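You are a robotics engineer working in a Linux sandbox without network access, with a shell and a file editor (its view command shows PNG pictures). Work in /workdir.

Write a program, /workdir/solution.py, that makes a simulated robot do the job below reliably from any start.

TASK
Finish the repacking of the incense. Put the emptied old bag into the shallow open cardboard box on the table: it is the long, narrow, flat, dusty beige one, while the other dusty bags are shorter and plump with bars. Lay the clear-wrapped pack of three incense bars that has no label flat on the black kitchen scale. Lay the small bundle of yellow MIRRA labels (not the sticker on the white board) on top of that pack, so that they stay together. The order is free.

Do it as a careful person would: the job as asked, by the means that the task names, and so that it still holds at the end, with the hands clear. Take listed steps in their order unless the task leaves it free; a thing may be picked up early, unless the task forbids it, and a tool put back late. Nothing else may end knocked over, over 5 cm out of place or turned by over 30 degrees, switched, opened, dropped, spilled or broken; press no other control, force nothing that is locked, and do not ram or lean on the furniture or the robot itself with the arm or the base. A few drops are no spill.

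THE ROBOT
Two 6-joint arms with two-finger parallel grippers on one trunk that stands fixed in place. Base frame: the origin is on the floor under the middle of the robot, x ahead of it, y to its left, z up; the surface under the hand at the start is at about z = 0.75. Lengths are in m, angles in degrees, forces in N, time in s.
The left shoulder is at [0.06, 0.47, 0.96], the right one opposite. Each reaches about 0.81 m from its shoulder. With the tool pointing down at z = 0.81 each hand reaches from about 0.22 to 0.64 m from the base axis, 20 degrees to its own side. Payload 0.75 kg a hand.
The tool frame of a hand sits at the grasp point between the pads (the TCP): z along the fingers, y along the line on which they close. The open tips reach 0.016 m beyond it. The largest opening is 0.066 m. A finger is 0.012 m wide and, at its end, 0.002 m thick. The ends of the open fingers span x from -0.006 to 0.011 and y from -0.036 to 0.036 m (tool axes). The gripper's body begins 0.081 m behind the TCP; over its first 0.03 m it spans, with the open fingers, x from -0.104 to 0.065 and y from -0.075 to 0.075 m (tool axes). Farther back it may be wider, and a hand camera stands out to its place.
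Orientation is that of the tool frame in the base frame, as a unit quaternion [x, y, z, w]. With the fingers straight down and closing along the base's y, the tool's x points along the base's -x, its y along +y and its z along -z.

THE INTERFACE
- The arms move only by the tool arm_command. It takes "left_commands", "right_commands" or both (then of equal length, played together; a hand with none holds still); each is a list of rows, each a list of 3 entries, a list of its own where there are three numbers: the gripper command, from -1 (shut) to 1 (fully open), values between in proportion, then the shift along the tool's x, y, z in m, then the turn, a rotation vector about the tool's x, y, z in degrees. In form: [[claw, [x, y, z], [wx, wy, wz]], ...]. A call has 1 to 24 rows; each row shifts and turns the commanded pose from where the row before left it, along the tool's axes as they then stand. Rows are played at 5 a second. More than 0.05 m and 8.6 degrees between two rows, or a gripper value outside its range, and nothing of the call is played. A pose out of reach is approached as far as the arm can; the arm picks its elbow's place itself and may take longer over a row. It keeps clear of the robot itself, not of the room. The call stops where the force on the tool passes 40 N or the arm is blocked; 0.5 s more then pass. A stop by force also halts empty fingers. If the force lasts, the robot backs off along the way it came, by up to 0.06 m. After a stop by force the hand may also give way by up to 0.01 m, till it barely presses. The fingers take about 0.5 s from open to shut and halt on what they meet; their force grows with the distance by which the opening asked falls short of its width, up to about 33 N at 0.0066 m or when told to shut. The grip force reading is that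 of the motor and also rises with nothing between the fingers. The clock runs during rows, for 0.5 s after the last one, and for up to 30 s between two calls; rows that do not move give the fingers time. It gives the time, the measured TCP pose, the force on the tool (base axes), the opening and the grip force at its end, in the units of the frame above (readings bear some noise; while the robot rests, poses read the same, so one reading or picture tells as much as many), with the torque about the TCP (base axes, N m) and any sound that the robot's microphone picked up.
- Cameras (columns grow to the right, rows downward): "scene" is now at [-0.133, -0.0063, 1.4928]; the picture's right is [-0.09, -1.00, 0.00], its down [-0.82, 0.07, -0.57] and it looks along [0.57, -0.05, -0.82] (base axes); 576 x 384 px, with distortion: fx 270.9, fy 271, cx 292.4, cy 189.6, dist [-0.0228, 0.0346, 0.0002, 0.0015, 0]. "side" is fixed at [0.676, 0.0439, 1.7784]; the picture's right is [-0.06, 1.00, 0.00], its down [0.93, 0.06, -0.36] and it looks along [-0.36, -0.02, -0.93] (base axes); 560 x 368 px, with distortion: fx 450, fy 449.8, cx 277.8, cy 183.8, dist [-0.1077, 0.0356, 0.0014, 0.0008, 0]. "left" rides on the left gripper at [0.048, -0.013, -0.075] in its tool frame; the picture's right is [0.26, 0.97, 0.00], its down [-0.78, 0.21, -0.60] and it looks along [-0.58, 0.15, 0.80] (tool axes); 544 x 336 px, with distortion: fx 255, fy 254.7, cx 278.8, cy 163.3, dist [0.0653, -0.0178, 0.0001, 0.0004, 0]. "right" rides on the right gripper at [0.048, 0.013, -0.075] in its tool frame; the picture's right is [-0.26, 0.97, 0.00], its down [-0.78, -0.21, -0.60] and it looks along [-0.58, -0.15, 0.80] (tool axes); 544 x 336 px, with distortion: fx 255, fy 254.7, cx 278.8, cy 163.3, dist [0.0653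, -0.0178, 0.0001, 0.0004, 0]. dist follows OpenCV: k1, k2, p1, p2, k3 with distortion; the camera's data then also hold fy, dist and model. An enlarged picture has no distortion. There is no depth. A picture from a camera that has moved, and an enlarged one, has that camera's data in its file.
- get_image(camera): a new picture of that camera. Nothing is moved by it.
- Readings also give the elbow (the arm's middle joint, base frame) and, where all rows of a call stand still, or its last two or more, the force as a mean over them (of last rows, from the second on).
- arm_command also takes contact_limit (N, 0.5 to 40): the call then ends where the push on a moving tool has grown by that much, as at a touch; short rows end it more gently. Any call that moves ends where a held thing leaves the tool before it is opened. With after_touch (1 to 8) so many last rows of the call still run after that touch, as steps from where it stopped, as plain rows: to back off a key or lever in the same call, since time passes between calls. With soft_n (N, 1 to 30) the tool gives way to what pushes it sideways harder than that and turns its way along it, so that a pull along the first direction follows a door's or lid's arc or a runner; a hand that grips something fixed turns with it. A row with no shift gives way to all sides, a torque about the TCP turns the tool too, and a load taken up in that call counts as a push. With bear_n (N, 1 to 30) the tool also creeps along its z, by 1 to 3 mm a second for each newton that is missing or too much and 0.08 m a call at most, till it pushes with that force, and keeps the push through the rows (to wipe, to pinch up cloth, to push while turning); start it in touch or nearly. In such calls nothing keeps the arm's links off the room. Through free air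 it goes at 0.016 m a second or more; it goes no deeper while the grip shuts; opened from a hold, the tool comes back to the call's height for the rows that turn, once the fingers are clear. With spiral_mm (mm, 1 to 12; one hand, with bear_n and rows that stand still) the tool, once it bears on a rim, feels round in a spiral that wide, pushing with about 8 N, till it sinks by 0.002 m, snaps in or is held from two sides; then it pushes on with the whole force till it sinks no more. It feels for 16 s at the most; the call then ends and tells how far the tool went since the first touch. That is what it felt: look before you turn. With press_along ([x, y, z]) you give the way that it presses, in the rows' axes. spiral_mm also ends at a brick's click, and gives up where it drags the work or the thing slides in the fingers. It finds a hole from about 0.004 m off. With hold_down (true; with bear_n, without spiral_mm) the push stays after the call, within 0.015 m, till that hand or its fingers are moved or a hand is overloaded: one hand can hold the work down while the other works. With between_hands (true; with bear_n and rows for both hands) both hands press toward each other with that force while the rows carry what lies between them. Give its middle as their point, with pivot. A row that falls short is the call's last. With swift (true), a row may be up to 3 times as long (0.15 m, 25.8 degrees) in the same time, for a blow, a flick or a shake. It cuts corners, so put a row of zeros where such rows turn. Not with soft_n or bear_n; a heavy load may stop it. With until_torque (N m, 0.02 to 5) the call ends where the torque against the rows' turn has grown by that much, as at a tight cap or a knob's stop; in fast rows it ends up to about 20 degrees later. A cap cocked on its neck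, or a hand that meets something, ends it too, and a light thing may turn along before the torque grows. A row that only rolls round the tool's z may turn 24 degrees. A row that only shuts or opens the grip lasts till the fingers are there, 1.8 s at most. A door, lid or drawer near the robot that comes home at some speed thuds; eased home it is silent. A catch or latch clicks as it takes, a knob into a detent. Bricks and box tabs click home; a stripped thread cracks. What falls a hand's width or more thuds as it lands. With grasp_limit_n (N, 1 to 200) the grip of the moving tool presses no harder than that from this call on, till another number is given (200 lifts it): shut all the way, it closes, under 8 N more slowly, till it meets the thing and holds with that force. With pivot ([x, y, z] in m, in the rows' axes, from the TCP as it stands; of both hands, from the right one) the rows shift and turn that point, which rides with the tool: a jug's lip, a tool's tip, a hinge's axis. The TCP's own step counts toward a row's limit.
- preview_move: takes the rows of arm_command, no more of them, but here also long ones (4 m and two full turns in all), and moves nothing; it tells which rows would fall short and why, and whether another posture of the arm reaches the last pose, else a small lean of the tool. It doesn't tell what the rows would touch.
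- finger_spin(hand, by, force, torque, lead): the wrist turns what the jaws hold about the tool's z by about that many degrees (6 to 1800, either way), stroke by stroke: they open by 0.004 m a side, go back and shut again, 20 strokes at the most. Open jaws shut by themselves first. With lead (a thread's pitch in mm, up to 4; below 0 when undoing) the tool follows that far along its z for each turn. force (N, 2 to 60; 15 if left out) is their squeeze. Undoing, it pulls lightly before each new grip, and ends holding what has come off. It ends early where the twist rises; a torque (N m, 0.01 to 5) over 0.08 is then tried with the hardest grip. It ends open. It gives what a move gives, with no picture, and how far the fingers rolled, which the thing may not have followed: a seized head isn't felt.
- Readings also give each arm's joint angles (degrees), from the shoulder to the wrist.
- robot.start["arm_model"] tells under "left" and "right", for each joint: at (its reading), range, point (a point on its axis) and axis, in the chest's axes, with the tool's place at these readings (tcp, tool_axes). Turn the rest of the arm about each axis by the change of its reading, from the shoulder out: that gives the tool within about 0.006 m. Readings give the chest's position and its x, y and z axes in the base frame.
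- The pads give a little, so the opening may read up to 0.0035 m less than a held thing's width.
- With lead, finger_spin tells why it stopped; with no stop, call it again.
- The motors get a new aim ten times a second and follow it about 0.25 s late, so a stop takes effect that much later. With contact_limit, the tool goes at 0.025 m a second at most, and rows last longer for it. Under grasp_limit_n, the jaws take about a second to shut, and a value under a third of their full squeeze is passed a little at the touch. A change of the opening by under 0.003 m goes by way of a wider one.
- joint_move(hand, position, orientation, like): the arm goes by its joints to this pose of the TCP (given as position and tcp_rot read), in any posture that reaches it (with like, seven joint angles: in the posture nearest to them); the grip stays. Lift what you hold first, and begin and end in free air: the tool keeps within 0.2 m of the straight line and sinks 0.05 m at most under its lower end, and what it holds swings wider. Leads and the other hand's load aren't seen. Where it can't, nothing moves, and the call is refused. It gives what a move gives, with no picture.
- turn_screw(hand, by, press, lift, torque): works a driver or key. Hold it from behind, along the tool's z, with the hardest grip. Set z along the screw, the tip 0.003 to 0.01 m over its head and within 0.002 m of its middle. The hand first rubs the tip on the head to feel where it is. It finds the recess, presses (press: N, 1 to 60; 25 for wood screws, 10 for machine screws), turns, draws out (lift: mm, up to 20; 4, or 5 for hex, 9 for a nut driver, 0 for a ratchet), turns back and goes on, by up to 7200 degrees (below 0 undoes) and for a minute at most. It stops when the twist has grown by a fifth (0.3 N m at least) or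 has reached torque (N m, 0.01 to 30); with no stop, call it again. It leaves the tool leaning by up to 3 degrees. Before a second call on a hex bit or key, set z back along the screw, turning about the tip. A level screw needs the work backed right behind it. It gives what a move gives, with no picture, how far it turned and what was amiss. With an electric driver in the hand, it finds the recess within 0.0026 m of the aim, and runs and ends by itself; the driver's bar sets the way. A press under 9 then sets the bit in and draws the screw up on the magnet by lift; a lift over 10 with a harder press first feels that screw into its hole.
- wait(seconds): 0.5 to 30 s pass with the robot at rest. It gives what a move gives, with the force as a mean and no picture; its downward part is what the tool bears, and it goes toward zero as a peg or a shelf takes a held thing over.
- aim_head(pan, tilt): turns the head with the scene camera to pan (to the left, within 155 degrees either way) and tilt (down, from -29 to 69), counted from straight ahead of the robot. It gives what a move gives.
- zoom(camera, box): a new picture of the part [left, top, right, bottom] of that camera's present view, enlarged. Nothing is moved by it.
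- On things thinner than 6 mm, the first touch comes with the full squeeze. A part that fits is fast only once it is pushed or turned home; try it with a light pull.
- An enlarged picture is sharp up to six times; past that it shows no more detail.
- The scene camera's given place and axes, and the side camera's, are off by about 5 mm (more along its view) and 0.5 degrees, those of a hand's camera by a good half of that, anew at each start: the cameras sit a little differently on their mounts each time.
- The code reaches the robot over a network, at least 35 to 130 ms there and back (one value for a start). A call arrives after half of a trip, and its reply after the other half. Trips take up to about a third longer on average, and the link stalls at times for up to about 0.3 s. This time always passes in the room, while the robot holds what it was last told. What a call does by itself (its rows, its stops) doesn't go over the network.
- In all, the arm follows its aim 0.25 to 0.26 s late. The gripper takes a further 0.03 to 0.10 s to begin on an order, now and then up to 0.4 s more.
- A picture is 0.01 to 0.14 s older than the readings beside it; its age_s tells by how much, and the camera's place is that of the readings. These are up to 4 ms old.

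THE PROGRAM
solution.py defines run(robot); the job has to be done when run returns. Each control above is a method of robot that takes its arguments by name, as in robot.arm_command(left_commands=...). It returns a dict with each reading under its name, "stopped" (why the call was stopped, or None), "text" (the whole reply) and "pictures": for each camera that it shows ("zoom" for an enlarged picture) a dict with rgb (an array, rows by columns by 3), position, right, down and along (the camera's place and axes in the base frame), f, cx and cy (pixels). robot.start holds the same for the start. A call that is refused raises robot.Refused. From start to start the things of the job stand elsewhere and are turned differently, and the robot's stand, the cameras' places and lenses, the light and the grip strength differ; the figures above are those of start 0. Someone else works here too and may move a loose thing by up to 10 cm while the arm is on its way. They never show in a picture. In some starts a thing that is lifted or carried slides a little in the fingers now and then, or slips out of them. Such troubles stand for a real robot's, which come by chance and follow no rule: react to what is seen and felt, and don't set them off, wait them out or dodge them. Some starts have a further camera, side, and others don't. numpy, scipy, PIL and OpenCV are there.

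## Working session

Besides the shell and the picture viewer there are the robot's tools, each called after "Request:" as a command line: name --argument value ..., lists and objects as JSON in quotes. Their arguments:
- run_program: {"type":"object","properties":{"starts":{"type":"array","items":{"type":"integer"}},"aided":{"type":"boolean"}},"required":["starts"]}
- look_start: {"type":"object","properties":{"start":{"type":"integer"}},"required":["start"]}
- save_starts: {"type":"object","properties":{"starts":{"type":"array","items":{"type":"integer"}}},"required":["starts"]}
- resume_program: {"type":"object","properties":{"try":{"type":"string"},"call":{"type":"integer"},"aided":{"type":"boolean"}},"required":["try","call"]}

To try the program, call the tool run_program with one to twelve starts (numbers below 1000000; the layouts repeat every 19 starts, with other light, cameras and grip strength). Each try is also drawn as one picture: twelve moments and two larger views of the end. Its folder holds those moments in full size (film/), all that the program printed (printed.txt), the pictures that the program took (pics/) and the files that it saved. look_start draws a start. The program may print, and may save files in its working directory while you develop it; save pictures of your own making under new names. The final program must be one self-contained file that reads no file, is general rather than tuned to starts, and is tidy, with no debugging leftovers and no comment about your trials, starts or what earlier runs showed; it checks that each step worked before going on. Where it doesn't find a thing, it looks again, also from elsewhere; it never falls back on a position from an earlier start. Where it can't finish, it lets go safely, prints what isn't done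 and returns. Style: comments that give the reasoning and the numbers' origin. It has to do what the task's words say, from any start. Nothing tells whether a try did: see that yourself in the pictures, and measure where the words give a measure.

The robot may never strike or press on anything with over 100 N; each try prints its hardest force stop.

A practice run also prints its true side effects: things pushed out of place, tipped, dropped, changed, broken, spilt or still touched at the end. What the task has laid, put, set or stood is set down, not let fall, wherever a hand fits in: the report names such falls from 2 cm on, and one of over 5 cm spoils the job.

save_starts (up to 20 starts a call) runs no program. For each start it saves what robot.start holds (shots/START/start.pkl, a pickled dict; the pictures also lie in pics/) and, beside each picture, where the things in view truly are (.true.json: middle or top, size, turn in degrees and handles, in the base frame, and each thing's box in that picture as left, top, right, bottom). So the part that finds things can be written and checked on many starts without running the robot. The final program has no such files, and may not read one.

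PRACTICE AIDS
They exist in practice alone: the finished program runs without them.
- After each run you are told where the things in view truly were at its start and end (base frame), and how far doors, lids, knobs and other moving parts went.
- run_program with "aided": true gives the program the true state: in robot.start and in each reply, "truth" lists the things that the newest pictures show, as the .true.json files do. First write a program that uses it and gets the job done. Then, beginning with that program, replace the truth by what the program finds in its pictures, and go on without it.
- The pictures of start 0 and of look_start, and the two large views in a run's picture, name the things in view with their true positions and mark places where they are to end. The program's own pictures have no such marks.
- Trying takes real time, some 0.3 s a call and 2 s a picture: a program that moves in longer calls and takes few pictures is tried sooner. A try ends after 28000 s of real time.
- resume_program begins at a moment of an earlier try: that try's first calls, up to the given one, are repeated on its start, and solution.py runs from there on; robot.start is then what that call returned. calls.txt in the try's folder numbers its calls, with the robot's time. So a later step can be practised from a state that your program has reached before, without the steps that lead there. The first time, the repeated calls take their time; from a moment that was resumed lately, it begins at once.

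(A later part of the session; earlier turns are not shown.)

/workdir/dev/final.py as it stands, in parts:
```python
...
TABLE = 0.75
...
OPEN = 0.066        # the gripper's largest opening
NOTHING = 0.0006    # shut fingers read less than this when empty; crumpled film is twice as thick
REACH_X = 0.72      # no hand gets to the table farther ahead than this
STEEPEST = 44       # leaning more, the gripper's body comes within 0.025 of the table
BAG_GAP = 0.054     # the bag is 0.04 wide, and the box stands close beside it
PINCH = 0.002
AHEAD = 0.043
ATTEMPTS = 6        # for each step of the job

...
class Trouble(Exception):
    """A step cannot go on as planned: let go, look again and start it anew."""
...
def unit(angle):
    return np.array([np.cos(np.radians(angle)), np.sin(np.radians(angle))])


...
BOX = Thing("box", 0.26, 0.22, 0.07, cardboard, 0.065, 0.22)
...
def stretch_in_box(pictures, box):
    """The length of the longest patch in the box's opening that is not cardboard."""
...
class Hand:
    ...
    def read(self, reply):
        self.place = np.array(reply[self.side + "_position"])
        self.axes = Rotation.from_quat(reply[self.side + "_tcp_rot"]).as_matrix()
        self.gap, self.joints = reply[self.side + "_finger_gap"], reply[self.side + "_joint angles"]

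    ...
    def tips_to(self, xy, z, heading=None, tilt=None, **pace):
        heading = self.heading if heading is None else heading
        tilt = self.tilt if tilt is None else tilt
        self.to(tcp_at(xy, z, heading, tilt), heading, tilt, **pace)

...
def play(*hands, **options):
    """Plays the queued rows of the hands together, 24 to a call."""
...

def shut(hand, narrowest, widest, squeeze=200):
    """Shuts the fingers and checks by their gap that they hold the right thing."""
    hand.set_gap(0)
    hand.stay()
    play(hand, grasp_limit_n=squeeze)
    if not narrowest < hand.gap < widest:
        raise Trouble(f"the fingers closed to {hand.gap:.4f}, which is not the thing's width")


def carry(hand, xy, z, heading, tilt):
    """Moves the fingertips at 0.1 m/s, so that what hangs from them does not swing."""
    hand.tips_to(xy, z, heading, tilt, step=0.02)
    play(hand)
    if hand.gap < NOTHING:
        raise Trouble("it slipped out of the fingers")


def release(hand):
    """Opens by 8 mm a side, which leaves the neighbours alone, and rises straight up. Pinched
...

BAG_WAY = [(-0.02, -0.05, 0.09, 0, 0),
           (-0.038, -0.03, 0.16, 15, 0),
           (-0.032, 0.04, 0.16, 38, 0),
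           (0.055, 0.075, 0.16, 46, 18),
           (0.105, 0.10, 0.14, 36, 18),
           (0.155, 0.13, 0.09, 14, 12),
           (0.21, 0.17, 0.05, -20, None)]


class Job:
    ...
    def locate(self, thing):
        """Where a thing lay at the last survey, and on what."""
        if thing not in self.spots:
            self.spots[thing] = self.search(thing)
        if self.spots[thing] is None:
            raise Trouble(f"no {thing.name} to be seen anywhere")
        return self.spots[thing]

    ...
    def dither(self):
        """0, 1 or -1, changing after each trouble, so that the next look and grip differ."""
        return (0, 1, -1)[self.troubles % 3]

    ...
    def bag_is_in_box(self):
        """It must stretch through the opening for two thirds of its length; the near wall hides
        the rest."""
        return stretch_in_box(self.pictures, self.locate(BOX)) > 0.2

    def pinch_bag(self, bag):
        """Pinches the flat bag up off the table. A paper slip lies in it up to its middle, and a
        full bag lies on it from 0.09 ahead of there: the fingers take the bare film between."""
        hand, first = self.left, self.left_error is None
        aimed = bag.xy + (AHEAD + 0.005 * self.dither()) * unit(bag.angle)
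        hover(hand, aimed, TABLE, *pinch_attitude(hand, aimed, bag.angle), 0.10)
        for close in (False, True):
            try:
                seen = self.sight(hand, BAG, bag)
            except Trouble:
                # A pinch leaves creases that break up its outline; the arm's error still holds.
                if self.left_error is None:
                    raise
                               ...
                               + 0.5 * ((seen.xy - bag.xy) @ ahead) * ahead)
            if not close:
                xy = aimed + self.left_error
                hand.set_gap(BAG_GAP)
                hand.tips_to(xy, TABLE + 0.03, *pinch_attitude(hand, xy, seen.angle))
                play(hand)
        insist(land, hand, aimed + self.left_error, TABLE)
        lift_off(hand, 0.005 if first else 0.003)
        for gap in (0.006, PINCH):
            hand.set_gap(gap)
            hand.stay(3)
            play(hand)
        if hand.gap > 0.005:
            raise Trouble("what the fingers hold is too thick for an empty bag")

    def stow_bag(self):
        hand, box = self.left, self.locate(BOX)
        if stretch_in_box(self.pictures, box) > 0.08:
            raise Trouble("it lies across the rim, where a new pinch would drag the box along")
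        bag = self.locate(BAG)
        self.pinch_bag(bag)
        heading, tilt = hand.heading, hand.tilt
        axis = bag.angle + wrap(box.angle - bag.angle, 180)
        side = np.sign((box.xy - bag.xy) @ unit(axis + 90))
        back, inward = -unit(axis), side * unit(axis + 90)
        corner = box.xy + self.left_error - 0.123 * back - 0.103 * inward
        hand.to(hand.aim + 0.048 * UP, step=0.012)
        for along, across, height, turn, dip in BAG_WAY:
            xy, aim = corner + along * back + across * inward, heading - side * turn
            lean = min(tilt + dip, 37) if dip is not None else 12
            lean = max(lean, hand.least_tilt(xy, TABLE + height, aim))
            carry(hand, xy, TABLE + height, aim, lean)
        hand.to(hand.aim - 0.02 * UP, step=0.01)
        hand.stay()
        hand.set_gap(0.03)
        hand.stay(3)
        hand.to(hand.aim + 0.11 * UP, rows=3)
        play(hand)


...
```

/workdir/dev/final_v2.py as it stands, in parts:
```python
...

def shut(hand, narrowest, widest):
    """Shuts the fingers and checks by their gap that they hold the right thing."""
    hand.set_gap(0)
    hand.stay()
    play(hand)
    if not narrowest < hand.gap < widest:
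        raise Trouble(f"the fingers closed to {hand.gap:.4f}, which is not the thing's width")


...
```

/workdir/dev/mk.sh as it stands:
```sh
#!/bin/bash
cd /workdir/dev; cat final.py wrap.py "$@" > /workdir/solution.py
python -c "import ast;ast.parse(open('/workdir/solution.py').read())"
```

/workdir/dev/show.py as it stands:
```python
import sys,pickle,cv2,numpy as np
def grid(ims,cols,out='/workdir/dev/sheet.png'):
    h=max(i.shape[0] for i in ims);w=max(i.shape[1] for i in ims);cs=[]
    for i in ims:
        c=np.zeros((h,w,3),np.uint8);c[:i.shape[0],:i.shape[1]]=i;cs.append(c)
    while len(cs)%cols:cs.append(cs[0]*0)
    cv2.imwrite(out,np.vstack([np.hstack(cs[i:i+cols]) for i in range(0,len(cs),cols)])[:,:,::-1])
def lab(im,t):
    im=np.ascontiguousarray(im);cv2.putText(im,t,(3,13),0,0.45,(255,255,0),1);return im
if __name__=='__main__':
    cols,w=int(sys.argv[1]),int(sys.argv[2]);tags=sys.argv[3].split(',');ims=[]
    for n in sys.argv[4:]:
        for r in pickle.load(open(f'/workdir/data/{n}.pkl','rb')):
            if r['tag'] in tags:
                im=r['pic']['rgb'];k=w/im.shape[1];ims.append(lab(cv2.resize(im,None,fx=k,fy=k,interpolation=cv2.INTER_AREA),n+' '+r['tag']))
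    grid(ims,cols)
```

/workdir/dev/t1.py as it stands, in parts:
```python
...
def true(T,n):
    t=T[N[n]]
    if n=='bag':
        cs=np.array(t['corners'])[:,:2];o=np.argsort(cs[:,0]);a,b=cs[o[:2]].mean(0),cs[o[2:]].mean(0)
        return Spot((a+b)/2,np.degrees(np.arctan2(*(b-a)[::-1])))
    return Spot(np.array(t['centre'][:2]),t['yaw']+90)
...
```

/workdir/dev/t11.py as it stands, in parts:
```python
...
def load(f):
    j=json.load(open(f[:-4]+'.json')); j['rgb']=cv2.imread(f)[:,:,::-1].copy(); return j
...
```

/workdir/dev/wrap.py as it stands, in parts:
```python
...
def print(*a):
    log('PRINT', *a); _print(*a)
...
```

```bash
cd /workdir/dev; python ends.py 049 3 520; cat ../runs/049_start120/log.txt | cut -c1-200
```

```text
110 None t 36.7 pack -64,193,-12 lab 75,174,-1 | mid (206,143,49) top 89 (130,122,26) (156,157,45) (244,113,61) (249,143,80) pino (86,99,25) str 0.272
111 None t 35.4 pack -80,207,-12 lab 191,-28,-1 | mid (205,155,47) top 91 (126,126,46) (141,110,25) (217,197,10) (248,140,74) pino (93,89,14) str 0.247
120 None t 34.8 pack -84,221,-12 lab -159,76,-1 | mid (200,165,43) top 80 (127,130,19) (135,116,33) (244,194,71) (248,158,77) pino (-159,-83,7) str 0.239
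126 None t 32.4 pack -139,164,-12 lab -183,185,-1 | mid (182,124,28) top 54 (120,49,6) (135,36,44) (180,178,41) (233,127,37) pino (89,109,24) str 0.271
131 None t 34.1 pack -95,192,-12 lab -119,253,-1 | mid (191,128,27) top 48 (130,133,40) (141,52,43) (232,168,27) (248,132,36) pino (-157,-92,7) str 0.213
205 None t 34.8 pack -64,193,-12 lab 75,174,-1 | mid (188,150,42) top 76 (103,142,59) (120,112,40) (237,122,59) (243,159,51) pino (72,91,33) str 0.263
cwd /workdir/runs/049_start120
TRUE pack -84,221,-12 a-24 lab 159,76,-1
   see box n=3 [0.412 0.226] 0 0.750 0.63
   stretch 0.0
   stretch 0.0
   see empty bag n=3 [0.4949 0.0678] 6 0.750 0.38
l t=8.0 p=[0.5075 0.0683 0.872 ] err=[-3.6 -1.2  3.6] h=6 a=16 F=[-18.1, 17.2, -0.7] gap=0.066 G=0.0 
   sight empty bag [0.4985 0.0562] 8 0.750 0.32 0.32 0.30
l t=9.2 p=[0.5346 0.0617 0.8025] err=[-2.1  0.1  3.6] h=8 a=21 F=[-18.8, 17.6, 2.5] gap=0.0541 G=0.1 
   sight empty bag [0.498  0.0602] 7 0.750 0.34 0.35 0.32
l t=10.8 p=[0.5384 0.0608 0.7693] err=[ 0.  -3.9  9.4] h=8 a=21 F=[-2.8, 1.6, 8.3] gap=0.0535 G=0.1 
l t=11.6 p=[0.5389 0.0603 0.7691] err=[ 0.5 -4.4 14.2] h=8 a=21 F=[-8.8, 6.6, 12.0] gap=0.0533 G=0.1 
   borne at 0.2
l t=13.8 p=[0.537  0.0633 0.7704] err=[-1.4 -1.4  3.3] h=8 a=21 F=[-17.6, 17.8, 4.4] gap=0.054 G=0.1 
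l t=16.0 p=[0.5365 0.0651 0.7699] err=[-1.9  0.4 -6.5] h=8 a=21 F=[-11.7, 12.5, -0.9] gap=0.0051 G=0.2 
l t=17.4 p=[0.5368 0.0648 0.7694] err=[-1.6  0.1 -7. ] h=8 a=21 F=[12.8, -13.6, -2.2] gap=0.0019 G=1.9 
l t=19.9 p=[0.5485 0.0694 0.8339] err=[ -3.2   4.2 -25.4] h=8 a=28 F=[10.7, -10.6, -6.6] gap=0.0019 G=1.9 
l t=21.5 p=[0.5665 0.0859 0.9041] err=[ -3.7  -0.6 -25.1] h=-7 a=26 F=[-0.6, -0.4, -7.8] gap=0.0019 G=2.2 
l t=23.7 p=[0.5639 0.1561 0.9105] err=[ -2.1  -1.5 -18.4] h=-30 a=21 F=[21.2, -14.3, 0.3] gap=0.0019 G=2.1 
l t=25.7 p=[0.4762 0.1936 0.9196] err=[ 0.3 -2.  -9.8] h=-38 a=37 F=[12.8, -9.5, -2.0] gap=0.0019 G=2.1 
l t=26.9 p=[0.4262 0.2191 0.9023] err=[ 1.  -0.4 -7.1] h=-28 a=37 F=[11.7, -7.6, -2.9] gap=0.0019 G=2.3 
l t=29.0 p=[0.3775 0.2444 0.8659] err=[ 2.1 -2.2  6.5] h=-6 a=33 F=[3.4, -0.6, 3.2] gap=0.0019 G=2.2 
l t=32.0 p=[0.3289 0.2801 0.8233] err=[ 2.7 -5.4  5.4] h=28 a=12 F=[-0.8, -0.5, 4.1] gap=0.0019 G=2.3 
l t=34.8 p=[0.3235 0.2864 0.9004] err=[-2.7  0.9 -7.5] h=28 a=12 F=[-0.4, 0.2, -8.9] gap=0.03 G=0.0 
TRUE pack -84,221,-12 a-24 lab 159,76,-1
   see box n=3 [0.412 0.228] 2 0.750 0.54
   stretch 0.239
PRINT All three steps are done.
```

View /workdir/dev/sheet.png

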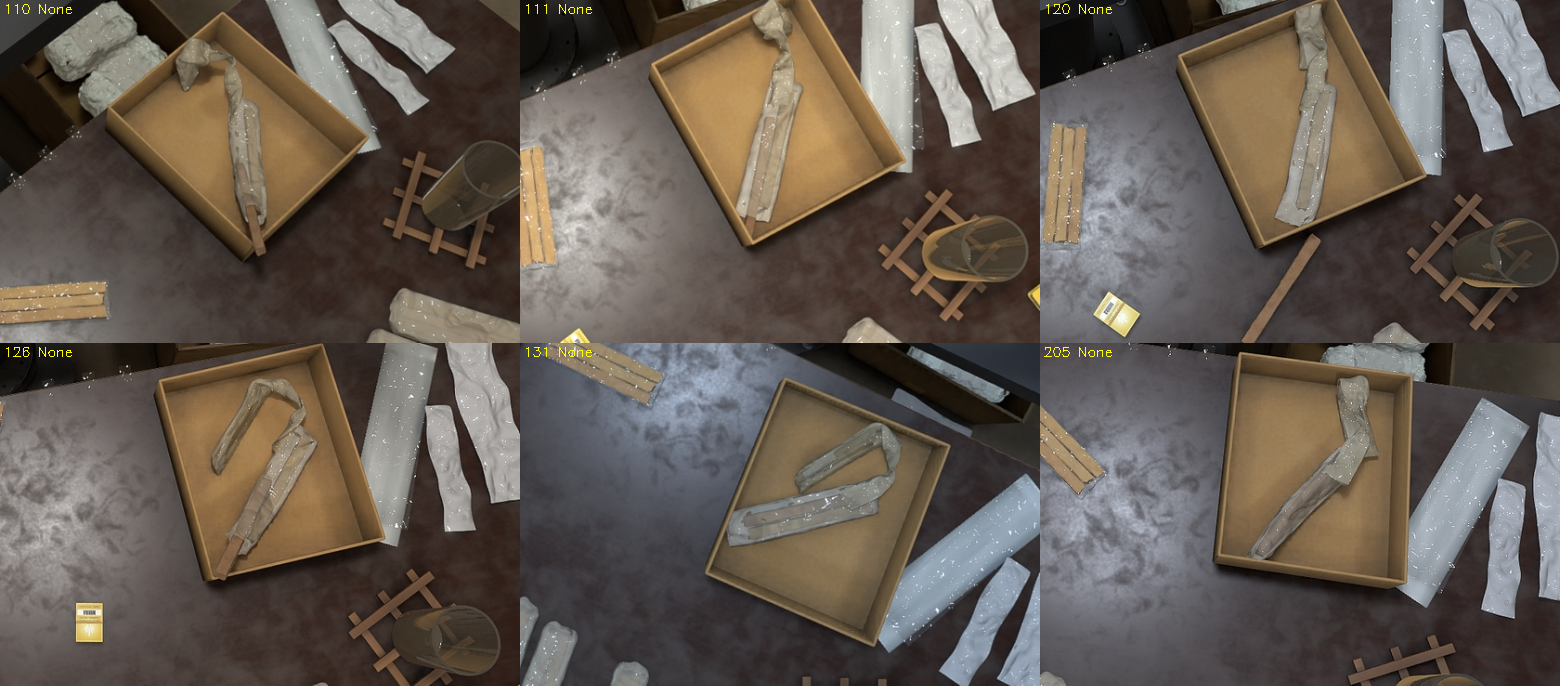

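```bash
cd /workdir/dev; wc -l x*.py e?.py; for f in x1.py x2.py x3.py x4.py; do echo "=== $f"; cat $f | cut -c1-170 | head -60; done
```

```text
   22 x1.py
   23 x2.py
    8 x3.py
   20 x4.py
   45 x5.py
   20 x6.py
   17 x7.py
   18 x8.py
   13 xlib.py
   38 e1.py
   23 e2.py
   43 e3.py
   73 e4.py
   49 e5.py
   53 e6.py
   28 e7.py
  493 total
=== x1.py

def run(robot):
    job = Job(robot); L, R = job.left, job.right
    park(L, R); job.survey()
    bag = job.locate(BAG)
    T = truth(robot, job.eyes, [*bag.xy, 0.75])
    c = np.array(T['empty dusty bag']['centre'][:2]); hook = c + [0.094, -0.013]
    hover(L, hook - [0.03, 0], TABLE, 0, L.least_tilt(hook - [0.03, 0], 0.78, 0), 0.035)
    closeup(robot, 'left', [*hook, 0.756], 700)
    L.to(L.aim + 0.06 * UP)
    grip, err = job.pinch_bag(bag, 0.02)
    L.tips_to(grip, 0.80, L.heading, L.tilt); safe(L)
    L.tips_to(grip - [0.10, 0.01], 0.83, L.heading, L.tilt, step=0.03); safe(L)
    T = truth(robot, job.eyes, [*grip, 0.78])
    cs = np.array(T['dusty pino bag']['corners']); near = cs[np.argsort(cs[:, 0])[:2]]; h = near[near[:, 1].argmax()]
    log('hook', h)
    for heading, tilt, d, z in ((70, 35, 0.035, 0.0), (50, 45, 0.035, -0.03)):
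        R.tips_to(h[:2] - (d + 0.08) * unit(heading), 0.92, heading, tilt)
        R.tips_to(h[:2] - (d + 0.02) * unit(heading), max(h[2] + z + 0.01, 0.785), heading, tilt); safe(R)
        closeup(robot, 'right', h, 900)
    if 'side' in robot.start['pictures']: closeup(robot, 'side', h, 2600)
    closeup(robot, 'scene', h, 1600)
=== x2.py

def run(robot):
    L, R = Hand(robot, 'left'), Hand(robot, 'right'); L.claw = R.claw = -1.0
    class E: head = robot.get_image(camera='scene')['pictures']['scene']
    def go(hand, d, step=0.01):
        n = int(np.ceil(np.linalg.norm(d) / step))
        for _ in range(n):
            hand.rows.append([-1.0, (hand.aim_axes.T @ np.array(d) / n).tolist(), [0, 0, 0]])
        hand.aim = hand.aim + d
    def state(tag):
        r = robot.wait(seconds=0.5)
        log(tag, 'R', r['right_position'], r['right_contact_force'], r['right_finger_gap'], 'L', r['left_position'], r['left_contact_force'], r['left_finger_gap'])
    state('start')
    truth(robot, E, [0.45, 0.05, 0.76])
    go(R, [0.02, -0.07, 0.09], 0.03); safe(R); state('up')
    d = np.array([-0.75, -0.4, 0.53])
    for k in range(7):
        go(R, 0.015 * d, 0.005); safe(R); state(f'pull{k}')
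        for w in ([0, 0.03, 0.025], [0, -0.06, -0.04], [0, 0.03, 0.015]):
            if k >= 3: go(R, w, 0.02)
        if k >= 3:
            safe(R); state('wiggled'); truth(robot, E, [0.42, 0.03, 0.78])
    robot.wait(seconds=5); state('held'); truth(robot, E, [0.42, 0.03, 0.78])
=== x3.py

def run(robot):
    L = Hand(robot, 'left'); L.claw = -1
    log(robot.start['text'][:900].replace('\n', ' | '))
    log(robot.start['arm_model']['left'] if 'arm_model' in robot.start else '')
    L.tips_to(np.array([0.476, 0.237]), 0.815, -34, 18, step=0.028)
    log(robot.preview_move(left_commands=L.rows)['text'][:700])
    r = robot.arm_command(left_commands=L.rows); log(r['text'][:900].replace('\n', ' | '))
=== x4.py

def run(robot):
    L = Hand(robot, 'left'); L.set_gap(0.054)
    def go(tag, **k):
        r = robot.arm_command(left_commands=L.rows, **k); L.rows = []
        log(tag, r['time'], r['left_position'], (1000*(np.array(r['left_position'])-L.aim)).round(0), r['left_contact_force'], r['left_finger_gap'], r['left_grasp_force']
        _read(L, r)
        if r['stopped']: L.rebase()
    L.aim = L.aim - 0.0163 * UP
    L.to(L.aim + 0.018 * UP); go('ease')
    for g in (0.005, 0.001):
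        L.set_gap(g); L.stay(2); go('gap %.3f' % g)
    L.to(L.aim + 0.045 * UP, rows=2); go('up')
    for k in range(3):
        L.to(L.aim + 0.04 * UP, rows=2); go('up')
    head = robot.get_image(camera='scene')['pictures']['scene']
    zoom_at(robot, 'scene', head, [0.58, 0.11, 0.82], 900)
    for k in range(2):
        L.to(L.aim + np.array([-0.01, 0.03, 0]), rows=2); go('side')
    robot.get_image(camera='left')
```

```bash
cd /workdir; python - <<'E'
import json,glob
f=sorted(glob.glob('shots/*/pics/*scene*.true.json')+glob.glob('shots/*/*scene*.true.json'))
print(len(f),f[:2])
T=json.load(open(f[0]))
T=T if isinstance(T,list) else T.get('things',T)
for t in T:
    print({k:v for k,v in t.items() if k in('name','centre','size','yaw','top_z')})
E
ls runs | sed 's/_start.*//' | uniq -c | tr '\n' ' '
```

```text
47 ['shots/0/pics/000_scene.true.json', 'shots/1/pics/000_scene.true.json']
{'name': 'empty dusty bag', 'centre': [0.504, 0.117, 0.756], 'top_z': 0.765}
{'name': 'order box', 'size': [0.206, 0.246], 'yaw': -89.0}
{'name': 'unlabelled incense pack', 'centre': [0.353, -0.04, 0.756], 'size': [0.049, 0.166, 0.012], 'yaw': 58.0}
{'name': 'kitchen scale pan', 'size': [0.146, 0.14], 'yaw': -90.0}
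{'name': 'bundle of mirra labels', 'centre': [0.555, -0.006, 0.755], 'size': [0.034, 0.048, 0.011], 'yaw': 30.0}
{'name': 'open order box', 'centre': [0.418, 0.276, 0.787], 'size': [0.22, 0.26, 0.07], 'yaw': -89.0}
{'name': 'label slip', 'centre': [0.479, 0.115, 0.751], 'top_z': 0.751}
{'name': 'kitchen scale tare button', 'centre': [0.364, -0.305, 0.769]}
{'name': 'kitchen scale', 'centre': [0.45, -0.25, 0.759], 'size': [0.17, 0.22, 0.018], 'yaw': -90.0}
{'name': 'packing tape roll', 'centre': [0.387, -0.421, 0.774], 'size': [0.095, 0.094, 0.048], 'yaw': -90.0}
      1 002       1 003       1 004       1 005       4 006      12 007       9 008       8 010       1 011      12 013      12 014      12 015       1 016       1 017       1 018      12 019       2 020       4 021      12 022       1 023       1 024       9 025       1 026       8 027       1 028       8 029       1 030       1 031       1 032       8 033       1 034       1 035       1 036       1 037       8 038       6 039       6 040       8 041       1 042       1 043       8 044       2 045      10 046       8 047       1 048       6 049 
```

View /workdir/start0/pics/000_side.png

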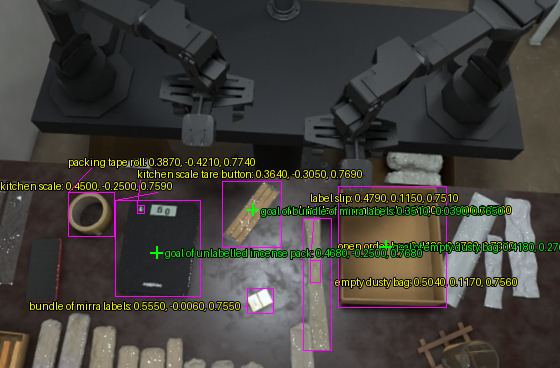

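```bash
cd /workdir; for r in 002 003 004 005 011 016 017 018 023 024 026 028 030 031 032 034 035 036 037 042 043; do for d in runs/${r}_*; do echo "$d: $(ls $d | tr '\n' ' ') pics=$(ls $d/pics | wc -l)"; done; done; for f in x5.py x6.py x7.py x8.py xlib.py; do echo "=== $f"; cat dev/$f | cut -c1-170; done
```

```text
runs/002_start0: calls.txt film.png pics printed.txt solution.py  pics=5
runs/003_start0: calls.txt film.png printed.txt solution.py  pics=0
runs/004_start0: calls.txt film.png printed.txt solution.py  pics=0
runs/005_start0: calls.txt film.png printed.txt solution.py  pics=0
runs/011_start51: calls.txt film.png log.txt printed.txt solution.py  pics=0
runs/016_start111: calls.txt film film.png log.txt printed.txt rec.pkl solution.py  pics=0
runs/017_start111: calls.txt film film.png log.txt printed.txt rec.pkl solution.py  pics=0
runs/018_start111: calls.txt film film.png log.txt printed.txt rec.pkl solution.py  pics=0
runs/023_start101: calls.txt film film.png log.txt pics printed.txt solution.py  pics=44
runs/024_start24: calls.txt film film.png log.txt pics printed.txt solution.py  pics=16
runs/026_start123: calls.txt film film.png log.txt pics printed.txt solution.py  pics=12
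runs/028_start130: calls.txt film film.png log.txt printed.txt solution.py  pics=0
runs/030_start130: calls.txt film film.png log.txt pics printed.txt solution.py  pics=26
runs/031_start130: calls.txt film film.png log.txt printed.txt solution.py  pics=0
runs/032_start130: calls.txt film film.png log.txt printed.txt solution.py  pics=0
runs/034_start110: calls.txt film film.png log.txt pics printed.txt solution.py  pics=10
runs/035_start110: calls.txt film film.png log.txt pics printed.txt solution.py  pics=8
runs/036_start110: calls.txt film film.png log.txt pics printed.txt solution.py  pics=6
runs/037_start130: calls.txt film film.png log.txt pics printed.txt solution.py  pics=6
runs/042_start110: calls.txt film film.png log.txt pics printed.txt solution.py  pics=6
runs/043_start110: calls.txt film film.png log.txt printed.txt solution.py  pics=0
=== x5.py

def settle(hand, z):
    """from above to the reading z"""
    hand.to(np.append(hand.aim[:2], z + 0.036), rows=2); hand.stay(1)
    hand.to(np.append(hand.aim[:2], z - 0.004), rows=4); play(hand)
    for _ in range(5):
        if hand.place[2] < z + 0.0007: break
        hand.to(hand.aim - max(hand.place[2] - z, 0.0012) * UP); play(hand)
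    hand.to(np.append(hand.aim[:2], hand.place[2] + 0.003))

def run(robot):
    k = int(os.getcwd().split('start')[-1])
    job = Job(robot); L, R = job.left, job.right
    park(L, R); job.survey()
    bag = job.locate(BAG)
    aimed = bag.xy + 0.035 * unit(bag.angle)
    tilt = max(12, L.least_tilt(aimed, TABLE + 0.03, bag.angle))
    hover(L, aimed, TABLE, bag.angle, tilt, 0.10)
    for close in (False, True):
        seen = job.sight(L, BAG, bag)
        aside = unit(seen.angle + 90); err = ((seen.xy - aimed) @ aside) * aside
        if not close:
            L.set_gap(0.054); L.tips_to(aimed + err, TABLE + 0.03, seen.angle, tilt); play(L)
    for i, s in enumerate((0, -0.06, -0.12)):
        v = (k // 19 + i) % 3
        h, sq = [(0.0, 10), (0.003, 10), (0.003, 4)][v]
        xy = aimed + err + s * unit(bag.angle)
        try:
            L.set_gap(0.054); L.tips_to(xy, TABLE + 0.06, seen.angle, tilt); L.tips_to(xy, TABLE + 0.03); play(L)
            insist(land, L, xy, TABLE); floor = L.place[2]
            if h: settle(L, floor + h)
            L.set_gap(0.005); L.stay(2); play(L)
            L.set_gap(0); L.stay(); play(L, grasp_limit_n=sq)
            z0, g0 = L.place[2], L.gap; tag = f'RES {k} i={i} h={h} sq={sq} tilt={tilt} at={1000*(z0-floor):.1f} gap={g0}'
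            L.to(L.aim + 0.055 * UP, step=0.012); play(L)
            log(tag, f'rose={1000*(L.place[2]-z0):.0f} gap={L.gap}')
            L.to(np.append(L.aim[:2], floor - 0.004), step=0.015); play(L)
        except Trouble as t:
            log('RES', k, i, h, sq, 'STOP', locals().get('tag'), str(t)[:70])
        for _ in range(4):
            try:
                L.set_gap(0.06); L.stay(3); play(L, grasp_limit_n=200)
                L.to(np.append(L.aim[:2], TABLE + 0.085), step=0.02); play(L); break
            except Trouble as t: log('RES   retreat stop')
        L.wary = False
=== x6.py

def run(robot):
    L = Hand(robot, 'left'); L.claw = -1.0
    def go(tag, **k):
        r = robot.arm_command(left_commands=L.rows, **k); L.rows = []
        log(tag, r['time'], r['left_position'], (1000*(np.array(r['left_position'])-L.aim)).round(0), r['left_contact_force'], r['left_finger_gap'], r['left_grasp_force']
        _read(L, r)
        if r['stopped']: L.rebase()
    def wait(tag):
        for _ in range(3):
            r = robot.wait(seconds=0.5); log(tag, r['time'], r['left_position'], r['left_contact_force'], r['left_finger_gap'], r['left_grasp_force'], r['right_contact_fo
    wait('w')
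    for sq in (10, 4, 2, 1):
        L.stay(3); go(f'sq{sq}', grasp_limit_n=sq)
        for d in ([0, 0.036, 0.0], [0, -0.036, 0.0], [0, 0.036, 0.01], [0, -0.036, 0]):
            L.to(L.aim + d, step=0.012); go('  move')
        wait('w')
    head = robot.get_image(camera='scene')['pictures']['scene']
    zoom_at(robot, 'scene', head, [0.60, 0.12, 0.84], 900)
    robot.get_image(camera='left')
=== x7.py

def run(robot):
    L = Hand(robot, 'left'); L.claw = -1.0
    def go(tag, **k):
        while L.rows:
            rows, L.rows = L.rows[:12], L.rows[12:]
            r = robot.arm_command(left_commands=rows, **k)
            log(tag, r['time'], r['left_position'], r['left_contact_force'], r['left_finger_gap'], r['left_joint angles'], (r['stopped'] or '')[:30])
            _read(L, r)
            if r['stopped']: L.rebase(); L.rows = []; return False
        return True
    n = 0
    for p, h, a in (([0.601, 0.2106, 0.924], -27, 25), ([0.517, 0.238, 0.924], -31, 37)):
        while n < 6:
            L.to(np.array(p), h, a, step=0.002)
            if go('move'): break
            n += 1
=== x8.py

def run(robot):
    L = Hand(robot, 'left')
    def go(tag, **k):
        r = robot.arm_command(left_commands=L.rows, **k); L.rows = []
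        T = {t['name']: t for t in robot.get_image(camera='scene')['truth']}
        e = T.get('empty dusty bag', {})
        log(tag, r['time'], r['left_position'], (1000*(np.array(r['left_position'])-L.aim)).round(0), r['left_contact_force'], r['left_finger_gap'], r['left_grasp_force']
        _read(L, r)
        if r['stopped']: L.rebase()
        return not r['stopped']
    for g in (0.0, 0.001, 0.002, 0.003, 0.004, 0.006):
        L.set_gap(g); L.stay(3); go('gap %.4f' % g)
        L.to(L.aim + 0.04 * UP, step=0.01)
        if go('  up'): break
    for k in range(3):
        L.to(L.aim + [0.005, 0.015, 0.03], step=0.01); go('  on')
    robot.wait(seconds=2); L.stay(); go('held')
=== xlib.py

def truth(robot, eyes, P):
    r = zoom_at(robot, 'scene', eyes.head, P, 700)
    T = {t['name']: t for t in r['truth']}
    for n in ('empty dusty bag', 'dusty pino bag'):
        if n in T: log('    ', n, T[n]['centre'], T[n]['corners'])
    return T
def closeup(robot, cam, P, f):
    pic = robot.get_image(camera=cam)['pictures'][cam]
    return zoom_at(robot, cam, pic, P, f)
def safe(*hands):
    try: play(*hands)
    except Trouble as t: log('STOP', str(t)[:90])ls: cannot access 'runs/003_start0/pics': No such file or directory
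ls: cannot access 'runs/004_start0/pics': No such file or directory
ls: cannot access 'runs/005_start0/pics': No such file or directory
ls: cannot access 'runs/011_start51/pics': No such file or directory
ls: cannot access 'runs/016_start111/pics': No such file or directory
ls: cannot access 'runs/017_start111/pics': No such file or directory
ls: cannot access 'runs/018_start111/pics': No such file or directory
ls: cannot access 'runs/028_start130/pics': No such file or directory
ls: cannot access 'runs/031_start130/pics': No such file or directory
ls: cannot access 'runs/032_start130/pics': No such file or directory
ls: cannot access 'runs/043_start110/pics': No such file or directory
```

```bash
cd /workdir/dev; cp final.py final_v5.py; python - <<'E'
s=open('final.py').read()
def rep(a,b):
    global s
    assert s.count(a)==1,(s.count(a),a)
    s=s.replace(a,b)
rep('''NOTHING = 0.0006    # shut fingers read less than this when empty; crumpled film is twice as thick
''','''NOTHING = 0.0006    # shut fingers read less than this when empty
''')
rep('''PINCH = 0.002
AHEAD = 0.043
''','''PINCH = 0.002       # the bag gathered into a fold is a little thicker, and is held with some 2 N
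''')
rep('''def shut(hand, narrowest, widest, squeeze=200):''','''def shut(hand, narrowest, widest):''')
rep('''    play(hand, grasp_limit_n=squeeze)
''','''    play(hand)
''')
rep('''def carry(hand, xy, z, heading, tilt):
    """Moves the fingertips at 0.1 m/s, so that what hangs from them does not swing."""
    hand.tips_to(xy, z, heading, tilt, step=0.02)
    play(hand)
    if hand.gap < NOTHING:
        raise Trouble("it slipped out of the fingers")


''','')
rep('''BAG_WAY = [(-0.02, -0.05, 0.09, 0, 0),
           (-0.038, -0.03, 0.16, 15, 0),
           (-0.032, 0.04, 0.16, 38, 0),
           (0.055, 0.075, 0.16, 46, 18),
           (0.105, 0.10, 0.14, 36, 18),
           (0.155, 0.13, 0.09, 14, 12),
           (0.21, 0.17, 0.05, -20, None)]
''','''# The fingertips' way with the bag, from the box's far corner on the bag's side: distance back
# along the box and across it, height over the table, turn and extra tilt of the hand. The bag's
# near half hangs 0.19 from the fingers and must clear the 0.07 wall; its far end is weighed down
# by a full bag. So the way rises outside of that corner, rounds it and sinks along the box's
# diagonal, the only line as long as the bag.
BAG_WAY = [(-0.02, -0.05, 0.09, 0, 0),
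           (-0.038, -0.03, 0.16, 15, 0),
           (-0.032, 0.04, 0.16, 38, 0),
           (0.055, 0.075, 0.16, 46, 18),
           (0.105, 0.10, 0.14, 36, 18),
           (0.155, 0.13, 0.09, 14, 12),
           (0.21, 0.17, 0.05, -20, None)]
''')
rep('''        """It must stretch through the opening for two thirds of its length; the near wall hides
        the rest."""
        return stretch_in_box(self.pictures, self.locate(BOX)) > 0.2''','''        """It must stretch through the opening for over half of its length; folds and the near
        wall hide the rest."""
        return stretch_in_box(self.pictures, self.locate(BOX)) > 0.17''')
rep('''        aimed = bag.xy + (AHEAD + 0.005 * self.dither()) * unit(bag.angle)''','''        aimed = bag.xy + (0.043 + 0.005 * self.dither()) * unit(bag.angle)''')
rep('''        for gap in (0.006, PINCH):
''','''        for gap in (0.006, PINCH):  # in two steps, as the fingers overshoot a long one
''')
rep('''    def stow_bag(self):
''','''    def stow_bag(self):
        """Draws the bag over the rim at 0.1 m/s, so that it does not swing, and lays it down."""
''')
rep('''            carry(hand, xy, TABLE + height, aim, lean)
''','''            hand.tips_to(xy, TABLE + height, aim, lean, step=0.02)
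            play(hand)
''')
open('final.py','w').write(s)
E
awk 'length>100{print FILENAME": "FNR": "length}' final.py; cp final.py ../solution.py; python -c "import ast;ast.parse(open('/workdir/solution.py').read())"
```

```text
final.py: 201: 101
final.py: 331: 106
final.py: 332: 101
final.py: 334: 103
final.py: 414: 106
final.py: 684: 107
final.py: 705: 105
final.py: 709: 101
```

Request:
run_program --starts '[300,301]'

```text
start 300: the program ran to its end; ended at 161 s after 132 calls; force stops 0; side effects: none; picture: runs/050_start300/film.png
truly, at the start (base frame, m): empty dusty bag middle [0.554, 0.116, 0.756]; order box top [0.456, 0.272, 0.756], turned -92.0 degrees; unlabelled incense pack middle [0.454, -0.057, 0.756], turned -38.0 degrees; kitchen scale pan top [0.518, -0.25, 0.768], turned -90.0 degrees; bundle of mirra labels middle [0.638, -0.105, 0.755], turned -2.0 degrees; open order box middle [0.456, 0.272, 0.787], turned -92.0 degrees; label slip middle [0.529, 0.115, 0.751], its own corners [[0.505, 0.124, 0.751], [0.506, 0.103, 0.751], [0.554, 0.107, 0.751], [0.552, 0.127, 0.751]], 100% lying open; kitchen scale tare button middle [0.414, -0.305, 0.769], slid to -0.0 (shut 0.0, open 0.002); kitchen scale middle [0.5, -0.25, 0.759], turned -90.0 degrees; packing tape roll middle [0.437, -0.421, 0.774], turned -90.0 degrees; sealed bundle of cellophane bags middle [0.454, 0.471, 0.752], its own corners [[0.344, 0.568, 0.753], [0.312, 0.506, 0.753], [0.564, 0.374, 0.752], [0.597, 0.436, 0.753]], 100% lying open; new cellophane bag middle [0.449, 0.477, 0.755]; crumpled empty bag middle [0.509, 0.532, 0.757]
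truly, at the end (base frame, m): empty dusty bag middle [0.372, 0.34, 0.797]; order box top [0.452, 0.28, 0.756], turned -90.0 degrees; unlabelled incense pack middle [0.509, -0.253, 0.774], turned -32.0 degrees; kitchen scale pan top [0.518, -0.25, 0.768], turned -90.0 degrees; bundle of mirra labels middle [0.516, -0.256, 0.785], turned -34.0 degrees; label slip middle [0.35, 0.34, 0.775], its own corners [[0.364, 0.355, 0.759], [0.369, 0.334, 0.758], [0.336, 0.325, 0.791], [0.331, 0.346, 0.792]], 85% lying open; packing tape roll middle [0.437, -0.421, 0.774], turned -90.0 degrees; new cellophane bag middle [0.449, 0.477, 0.755]; sealed bundle of cellophane bags middle [0.454, 0.471, 0.752], its own corners [[0.344, 0.568, 0.753], [0.312, 0.506, 0.753], [0.564, 0.375, 0.752], [0.597, 0.437, 0.753]], 100% lying open; kitchen scale tare button middle [0.414, -0.305, 0.769], slid to -0.0 (shut 0.0, open 0.002); crumpled empty bag middle [0.448, 0.602, 0.762]; open order box middle [0.452, 0.279, 0.787], turned -90.0 degrees; crumpled empty bag middle [0.509, 0.532, 0.757]; dusty pino bag middle [0.485, 0.287, 0.773]; pino incense bar middle [0.494, 0.285, 0.771], turned 40.0 degrees; new cellophane bag middle [0.488, -0.625, 0.75]
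truly, parts that move: kitchen scale tare button slides from 0 (shut) to 2 (open) mm: -0 at the start, -0 to -0 on the way, -0 at the end
All three steps are done.

start 301: the program ran to its end; ended at 126 s after 85 calls; force stops 1, the hardest at 40 N; side effects: none; picture: runs/050_start301/film.png
truly, at the start (base frame, m): empty dusty bag middle [0.554, 0.067, 0.756]; order box top [0.468, 0.226, 0.756], turned -89.0 degrees; unlabelled incense pack middle [0.438, -0.093, 0.756], turned -106.0 degrees; kitchen scale pan top [0.518, -0.3, 0.768], turned -90.0 degrees; bundle of mirra labels middle [0.63, -0.118, 0.755], turned -166.0 degrees; open order box middle [0.468, 0.226, 0.787], turned -89.0 degrees; label slip middle [0.529, 0.065, 0.751], its own corners [[0.505, 0.074, 0.751], [0.506, 0.053, 0.751], [0.554, 0.057, 0.751], [0.552, 0.078, 0.751]], 100% lying open; kitchen scale tare button middle [0.414, -0.355, 0.769], slid to -0.0 (shut 0.0, open 0.002); kitchen scale middle [0.5, -0.3, 0.759], turned -90.0 degrees; sealed bundle of cellophane bags middle [0.454, 0.421, 0.752], its own corners [[0.344, 0.518, 0.753], [0.311, 0.456, 0.753], [0.564, 0.325, 0.752], [0.597, 0.387, 0.753]], 100% lying open; new cellophane bag middle [0.449, 0.427, 0.755]
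truly, at the end (base frame, m): empty dusty bag middle [0.391, 0.257, 0.776]; order box top [0.46, 0.243, 0.757], turned -84.0 degrees; unlabelled incense pack middle [0.517, -0.292, 0.774], turned -30.0 degrees; kitchen scale pan top [0.518, -0.3, 0.768], turned -90.0 degrees; bundle of mirra labels middle [0.51, -0.297, 0.785], turned -119.0 degrees; packing tape roll middle [0.437, -0.471, 0.774], turned -90.0 degrees; kitchen scale tare button middle [0.414, -0.355, 0.769], slid to -0.0 (shut 0.0, open 0.002); new cellophane bag middle [0.441, 0.436, 0.755]; sealed bundle of cellophane bags middle [0.454, 0.422, 0.752], its own corners [[0.344, 0.518, 0.753], [0.311, 0.456, 0.753], [0.564, 0.326, 0.752], [0.596, 0.388, 0.753]], 100% lying open; crumpled empty bag middle [0.448, 0.553, 0.762]; crumpled empty bag middle [0.506, 0.483, 0.756]; open order box middle [0.46, 0.242, 0.788], turned -84.0 degrees; label slip middle [0.409, 0.226, 0.76], its own corners [[0.435, 0.224, 0.758], [0.425, 0.206, 0.762], [0.383, 0.229, 0.761], [0.393, 0.247, 0.758]], 100% lying open; kitchen scale middle [0.5, -0.3, 0.759], turned -90.0 degrees; pino incense bar middle [0.5, 0.238, 0.763], turned 51.0 degrees; dusty pino bag middle [0.498, 0.228, 0.764]
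truly, parts that move: kitchen scale tare button slides from 0 (shut) to 2 (open) mm: -0 at the start, -0 to -0 on the way, -0 at the end
Trouble in laying the pack on the scale: stopped in row 3 (right hand): the held thing left the tool; the commanded pose is now the measured one
All three steps are done.
```

```bash
cd /workdir; ls runs/023_start101/pics runs/024_start24/pics runs/026_start123/pics runs/030_start130/pics | tr '\n' ' '; echo; cut -c1-260 runs/023_start101/log.txt | tail -25; echo; cut -c1-260 runs/024_start24/log.txt | tail; echo; cut -c1-260 runs/030_start130/log.txt | tail -22
```

```text
runs/023_start101/pics: 000_left.json 000_left.png 000_right.json 000_right.png 000_scene.json 000_scene.png 000_side.json 000_side.png 002_scene.json 002_scene.png 004_zoom.json 004_zoom.png 005_zoom.json 005_zoom.png 006_zoom.json 006_zoom.png 007_zoom.json 007_zoom.png 010_left.json 010_left.png 011_zoom.json 011_zoom.png 013_left.json 013_left.png 015_left.json 015_left.png 022_zoom.json 022_zoom.png 025_right.json 025_right.png 026_zoom.json 026_zoom.png 028_right.json 028_right.png 029_zoom.json 029_zoom.png 030_side.json 030_side.png 031_zoom.json 031_zoom.png 032_scene.json 032_scene.png 033_zoom.json 033_zoom.png  runs/024_start24/pics: 018_left.json 018_left.png 019_scene.json 019_scene.png 021_zoom.json 021_zoom.png 037_zoom.json 037_zoom.png 042_zoom.json 042_zoom.png 048_zoom.json 048_zoom.png 054_zoom.json 054_zoom.png 058_zoom.json 058_zoom.png  runs/026_start123/pics: 018_left.json 018_left.png 019_scene.json 019_scene.png 020_zoom.json 020_zoom.png 021_side.json 021_side.png 022_zoom.json 022_zoom.png 027_left.json 027_left.png  runs/030_start130/pics: 016_scene.json 016_scene.png 017_zoom.json 017_zoom.png 018_left.json 018_left.png 019_side.json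 019_side.png 020_zoom.json 020_zoom.png 025_zoom.json 025_zoom.png 026_left.json 026_left.png 027_side.json 027_side.png 028_zoom.json 028_zoom.png 034_zoom.json 034_zoom.png 035_left.json 035_left.png 036_side.json 036_side.png 037_zoom.json 037_zoom.png 
   see empty bag n=3 [0.5042 0.0748] 6 0.750 0.37
     empty dusty bag [0.504, 0.066, 0.756] [[0.654, 0.057, 0.753], [0.65, 0.104, 0.753], [0.351, 0.073, 0.752], [0.356, 0.031, 0.752]]
l t=7.1 p=[0.5491 0.0512 0.8018] err=[-1.7 -1.8 -2.5] h=0 a=29 F=[-16.5, 16.8, 2.6] gap=0.066 
l t=9.1 p=[0.5064 0.0733 0.8776] err=[-0.5 -1.8  9.8] h=6 a=11 F=[3.9, -4.3, 5.5] gap=0.066 
   sight empty bag [0.5104 0.0596] 7 0.750 0.34 0.35 0.33
l t=10.3 p=[0.5252 0.0592 0.8033] err=[-0.2 -2.2  5.5] h=7 a=11 F=[-22.8, 20.7, 1.6] gap=0.0539 
   sight empty bag [0.5098 0.0635] 7 0.750 0.36 0.35 0.33
l t=12.1 p=[0.5244 0.0642 0.7689] err=[-0.7 -3.4 10.1] h=7 a=11 F=[-14.9, 12.8, 4.9] gap=0.0535 
l t=12.8 p=[0.5253 0.0634 0.7688] err=[ 0.2 -4.2 15. ] h=7 a=11 F=[-9.0, 6.7, 12.1] gap=0.0533 
   borne at 1.0
l t=14.2 p=[0.5246 0.0658 0.7703] err=[-0.5 -1.8  0.5] h=7 a=11 F=[-16.5, 14.3, 2.6] gap=0.0016 
l t=15.2 p=[0.5191 0.0714 0.7921] err=[ -5.8   6.  -25.7] h=7 a=11 F=[-0.1, 1.5, -7.7] gap=0.0016 
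l t=16.6 p=[0.4249 0.058  0.8311] err=[ -0.    2.6 -16.7] h=7 a=11 F=[15.2, -18.0, -4.2] gap=0.0016 
     empty dusty bag [0.402, 0.072, 0.801] [[0.514, 0.097, 0.758], [0.278, 0.109, 0.776], [0.269, 0.067, 0.779], [0.515, 0.062, 0.767]]
     dusty pino bag [0.566, 0.047, 0.76] [[0.67, 0.031, 0.75], [0.667, 0.079, 0.765], [0.468, 0.06, 0.771], [0.471, 0.018, 0.762]]
hook [0.468 0.06  0.771]
r t=20.1 p=[ 0.45   -0.0033  0.8091] err=[ 3.2 -4.9  4.7] h=70 a=35 F=[-10.5, -12.8, 5.1] gap=0.0658 
r t=22.3 p=[ 0.414  -0.0093  0.8549] err=[-12.5 -19.9  50.8] h=50 a=45 F=[-5.6, -12.9, 4.6] gap=0.0658 

STOP stopped in row 4 (right hand): the force on the tool passed its limit at 40 N (the reading
pull6 R [0.2647, -0.0287, 0.8643] [-4.2, -12.0, -3.8] 0.0017 L [0.5338, 0.0313, 0.7701] [-0.7, 1.1, 1.2] 0.0292
r t=43.4 p=[ 0.2651 -0.0278  0.865 ] err=[0.7 1.1 0.8] h=40 a=5 F=[-2.7, -0.2, -1.9] gap=0.0017 stopped in row 2 (right hand): the force on the tool passed its limit at 40 N (the readings are from after the
STOP stopped in row 2 (right hand): the force on the tool passed its limit at 40 N (the reading
wiggled R [0.2651, -0.0277, 0.865] [-0.7, 0.0, -1.3] 0.0017 L [0.534, 0.0315, 0.77] [20.7, -22.1, 1.6] 0.0292
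     empty dusty bag [0.371, 0.011, 0.807] [[0.499, 0.047, 0.752], [0.491, 0.078, 0.77], [0.251, -0.04, 0.842], [0.253, -0.058, 0.86]]
     dusty pino bag [0.553, 0.034, 0.759] [[0.644, 0.036, 0.763], [0.461, 0.05, 0.758], [0.458, 0.034, 0.761], [0.641, 0.018, 0.768]]
held R [0.2654, -0.0277, 0.8651] [0.7, -1.3, -1.8] 0.0017 L [0.534, 0.0318, 0.7701] [14.5, -16.4, 2.4] 0.0295
     empty dusty bag [0.371, 0.012, 0.807] [[0.499, 0.048, 0.752], [0.491, 0.078, 0.77], [0.252, -0.04, 0.842], [0.253, -0.058, 0.86]]
     dusty pino bag [0.553, 0.034, 0.759] [[0.645, 0.039, 0.763], [0.461, 0.05, 0.758], [0.457, 0.034, 0.761], [0.647, 0.023, 0.765]]

0 [0.5734, 0.062, 0.7733] [-1.1, 2.3, 2.4] [0.51, 0.59, 0.6] [47.2, 64.0, 0.0, 47.1, -39.6, 51.6, 73.5] 0.0017 stopped in row 1 (left hand): the force on the tool passed its limit a
l t=13.5 p=[0.5734 0.062  0.7733] err=[ 0.   0.  -7.9] h=6 a=38 F=[-1.1, 2.3, 2.4] gap=0.0017 stopped in row 1 (left hand): the force on the tool passed its limit at 40 N (the readings are from after the 
1 [0.5731, 0.0632, 0.7735] [16.7, -16.4, -4.6] [0.62, 0.17, 0.42] [47.2, 63.8, 0.0, 47.5, -39.8, 51.6, 73.6] 0.0017 
2 [0.5715, 0.0637, 0.7734] [20.6, -23.0, -9.5] [-0.01, -0.14, -0.07] [47.2, 63.5, 0.0, 47.9, -39.3, 51.7, 73.2] 0.0017 
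3 [0.571, 0.064, 0.7735] [20.6, -22.6, -13.9] [0.65, -0.26, 0.19] [47.2, 63.4, 0.0, 48.0, -39.2, 51.7, 73.2] 0.0017 
4 [0.571, 0.0641, 0.7743] [-1.5, 0.6, -0.7] [-0.16, 0.12, -0.02] [47.2, 63.3, 0.0, 48.1, -39.2, 51.8, 73.0] 0.0017 stopped in row 1 (left hand): the force on the tool passed its limit a
l t=16.9 p=[0.571  0.0641 0.7743] err=[ -2.4   2.1 -31. ] h=6 a=38 F=[-1.5, 0.6, -0.7] gap=0.0017 stopped in row 1 (left hand): the force on the tool passed its limit at 40 N (the readings are from after the 
5 [0.5703, 0.0644, 0.7733] [24.6, -31.9, -4.9] [0.98, 0.48, 0.87] [47.2, 63.2, 0.0, 48.2, -38.8, 51.8, 72.9] 0.0017 
6 [0.5705, 0.0644, 0.7736] [-1.5, 2.9, 0.4] [0.15, 0.21, 0.24] [47.2, 63.2, 0.0, 48.3, -38.9, 51.8, 72.9] 0.0017 stopped in row 1 (left hand): the force on the tool passed its limit a
l t=18.6 p=[0.5705 0.0644 0.7736] err=[ -0.5   0.3 -16.7] h=6 a=38 F=[-1.5, 2.9, 0.4] gap=0.0017 stopped in row 1 (left hand): the force on the tool passed its limit at 40 N (the readings are from after the 
7 [0.5689, 0.0655, 0.7733] [19.4, -20.9, -4.8] [0.27, 0.25, 0.26] [47.1, 62.6, 0.0, 49.3, -38.7, 51.3, 73.1] 0.0017 
```

```bash
cd /workdir/dev; cat show.py; python - <<'E'
import cv2,sys
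from show import grid,lab
ims=[]
for f in ['023_start101/pics/011_zoom','023_start101/pics/026_zoom','023_start101/pics/029_zoom','023_start101/pics/031_zoom','023_start101/pics/033_zoom','024_start24/pics/058_zoom']:
    im=cv2.imread('/workdir/runs/'+f+'.png')[...,::-1]; print(im.shape)
    im=cv2.resize(im,(780,500),interpolation=cv2.INTER_AREA)
    ims.append(lab(im.copy(),f))
grid(ims,2)
E
```

```text
import sys,pickle,cv2,numpy as np
def grid(ims,cols,out='/workdir/dev/sheet.png'):
    h=max(i.shape[0] for i in ims);w=max(i.shape[1] for i in ims);cs=[]
    for i in ims:
        c=np.zeros((h,w,3),np.uint8);c[:i.shape[0],:i.shape[1]]=i;cs.append(c)
    while len(cs)%cols:cs.append(cs[0]*0)
    cv2.imwrite(out,np.vstack([np.hstack(cs[i:i+cols]) for i in range(0,len(cs),cols)])[:,:,::-1])
def lab(im,t):
    im=np.ascontiguousarray(im);cv2.putText(im,t,(3,13),0,0.45,(255,255,0),1);return im
if __name__=='__main__':
    cols,w=int(sys.argv[1]),int(sys.argv[2]);tags=sys.argv[3].split(',');ims=[]
    for n in sys.argv[4:]:
        for r in pickle.load(open(f'/workdir/data/{n}.pkl','rb')):
            if r['tag'] in tags:
                im=r['pic']['rgb'];k=w/im.shape[1];ims.append(lab(cv2.resize(im,None,fx=k,fy=k,interpolation=cv2.INTER_AREA),n+' '+r['tag']))
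    grid(ims,cols)
(333, 544, 3)
(333, 544, 3)
(333, 544, 3)
(369, 560, 3)
(384, 576, 3)
(384, 576, 3)
```

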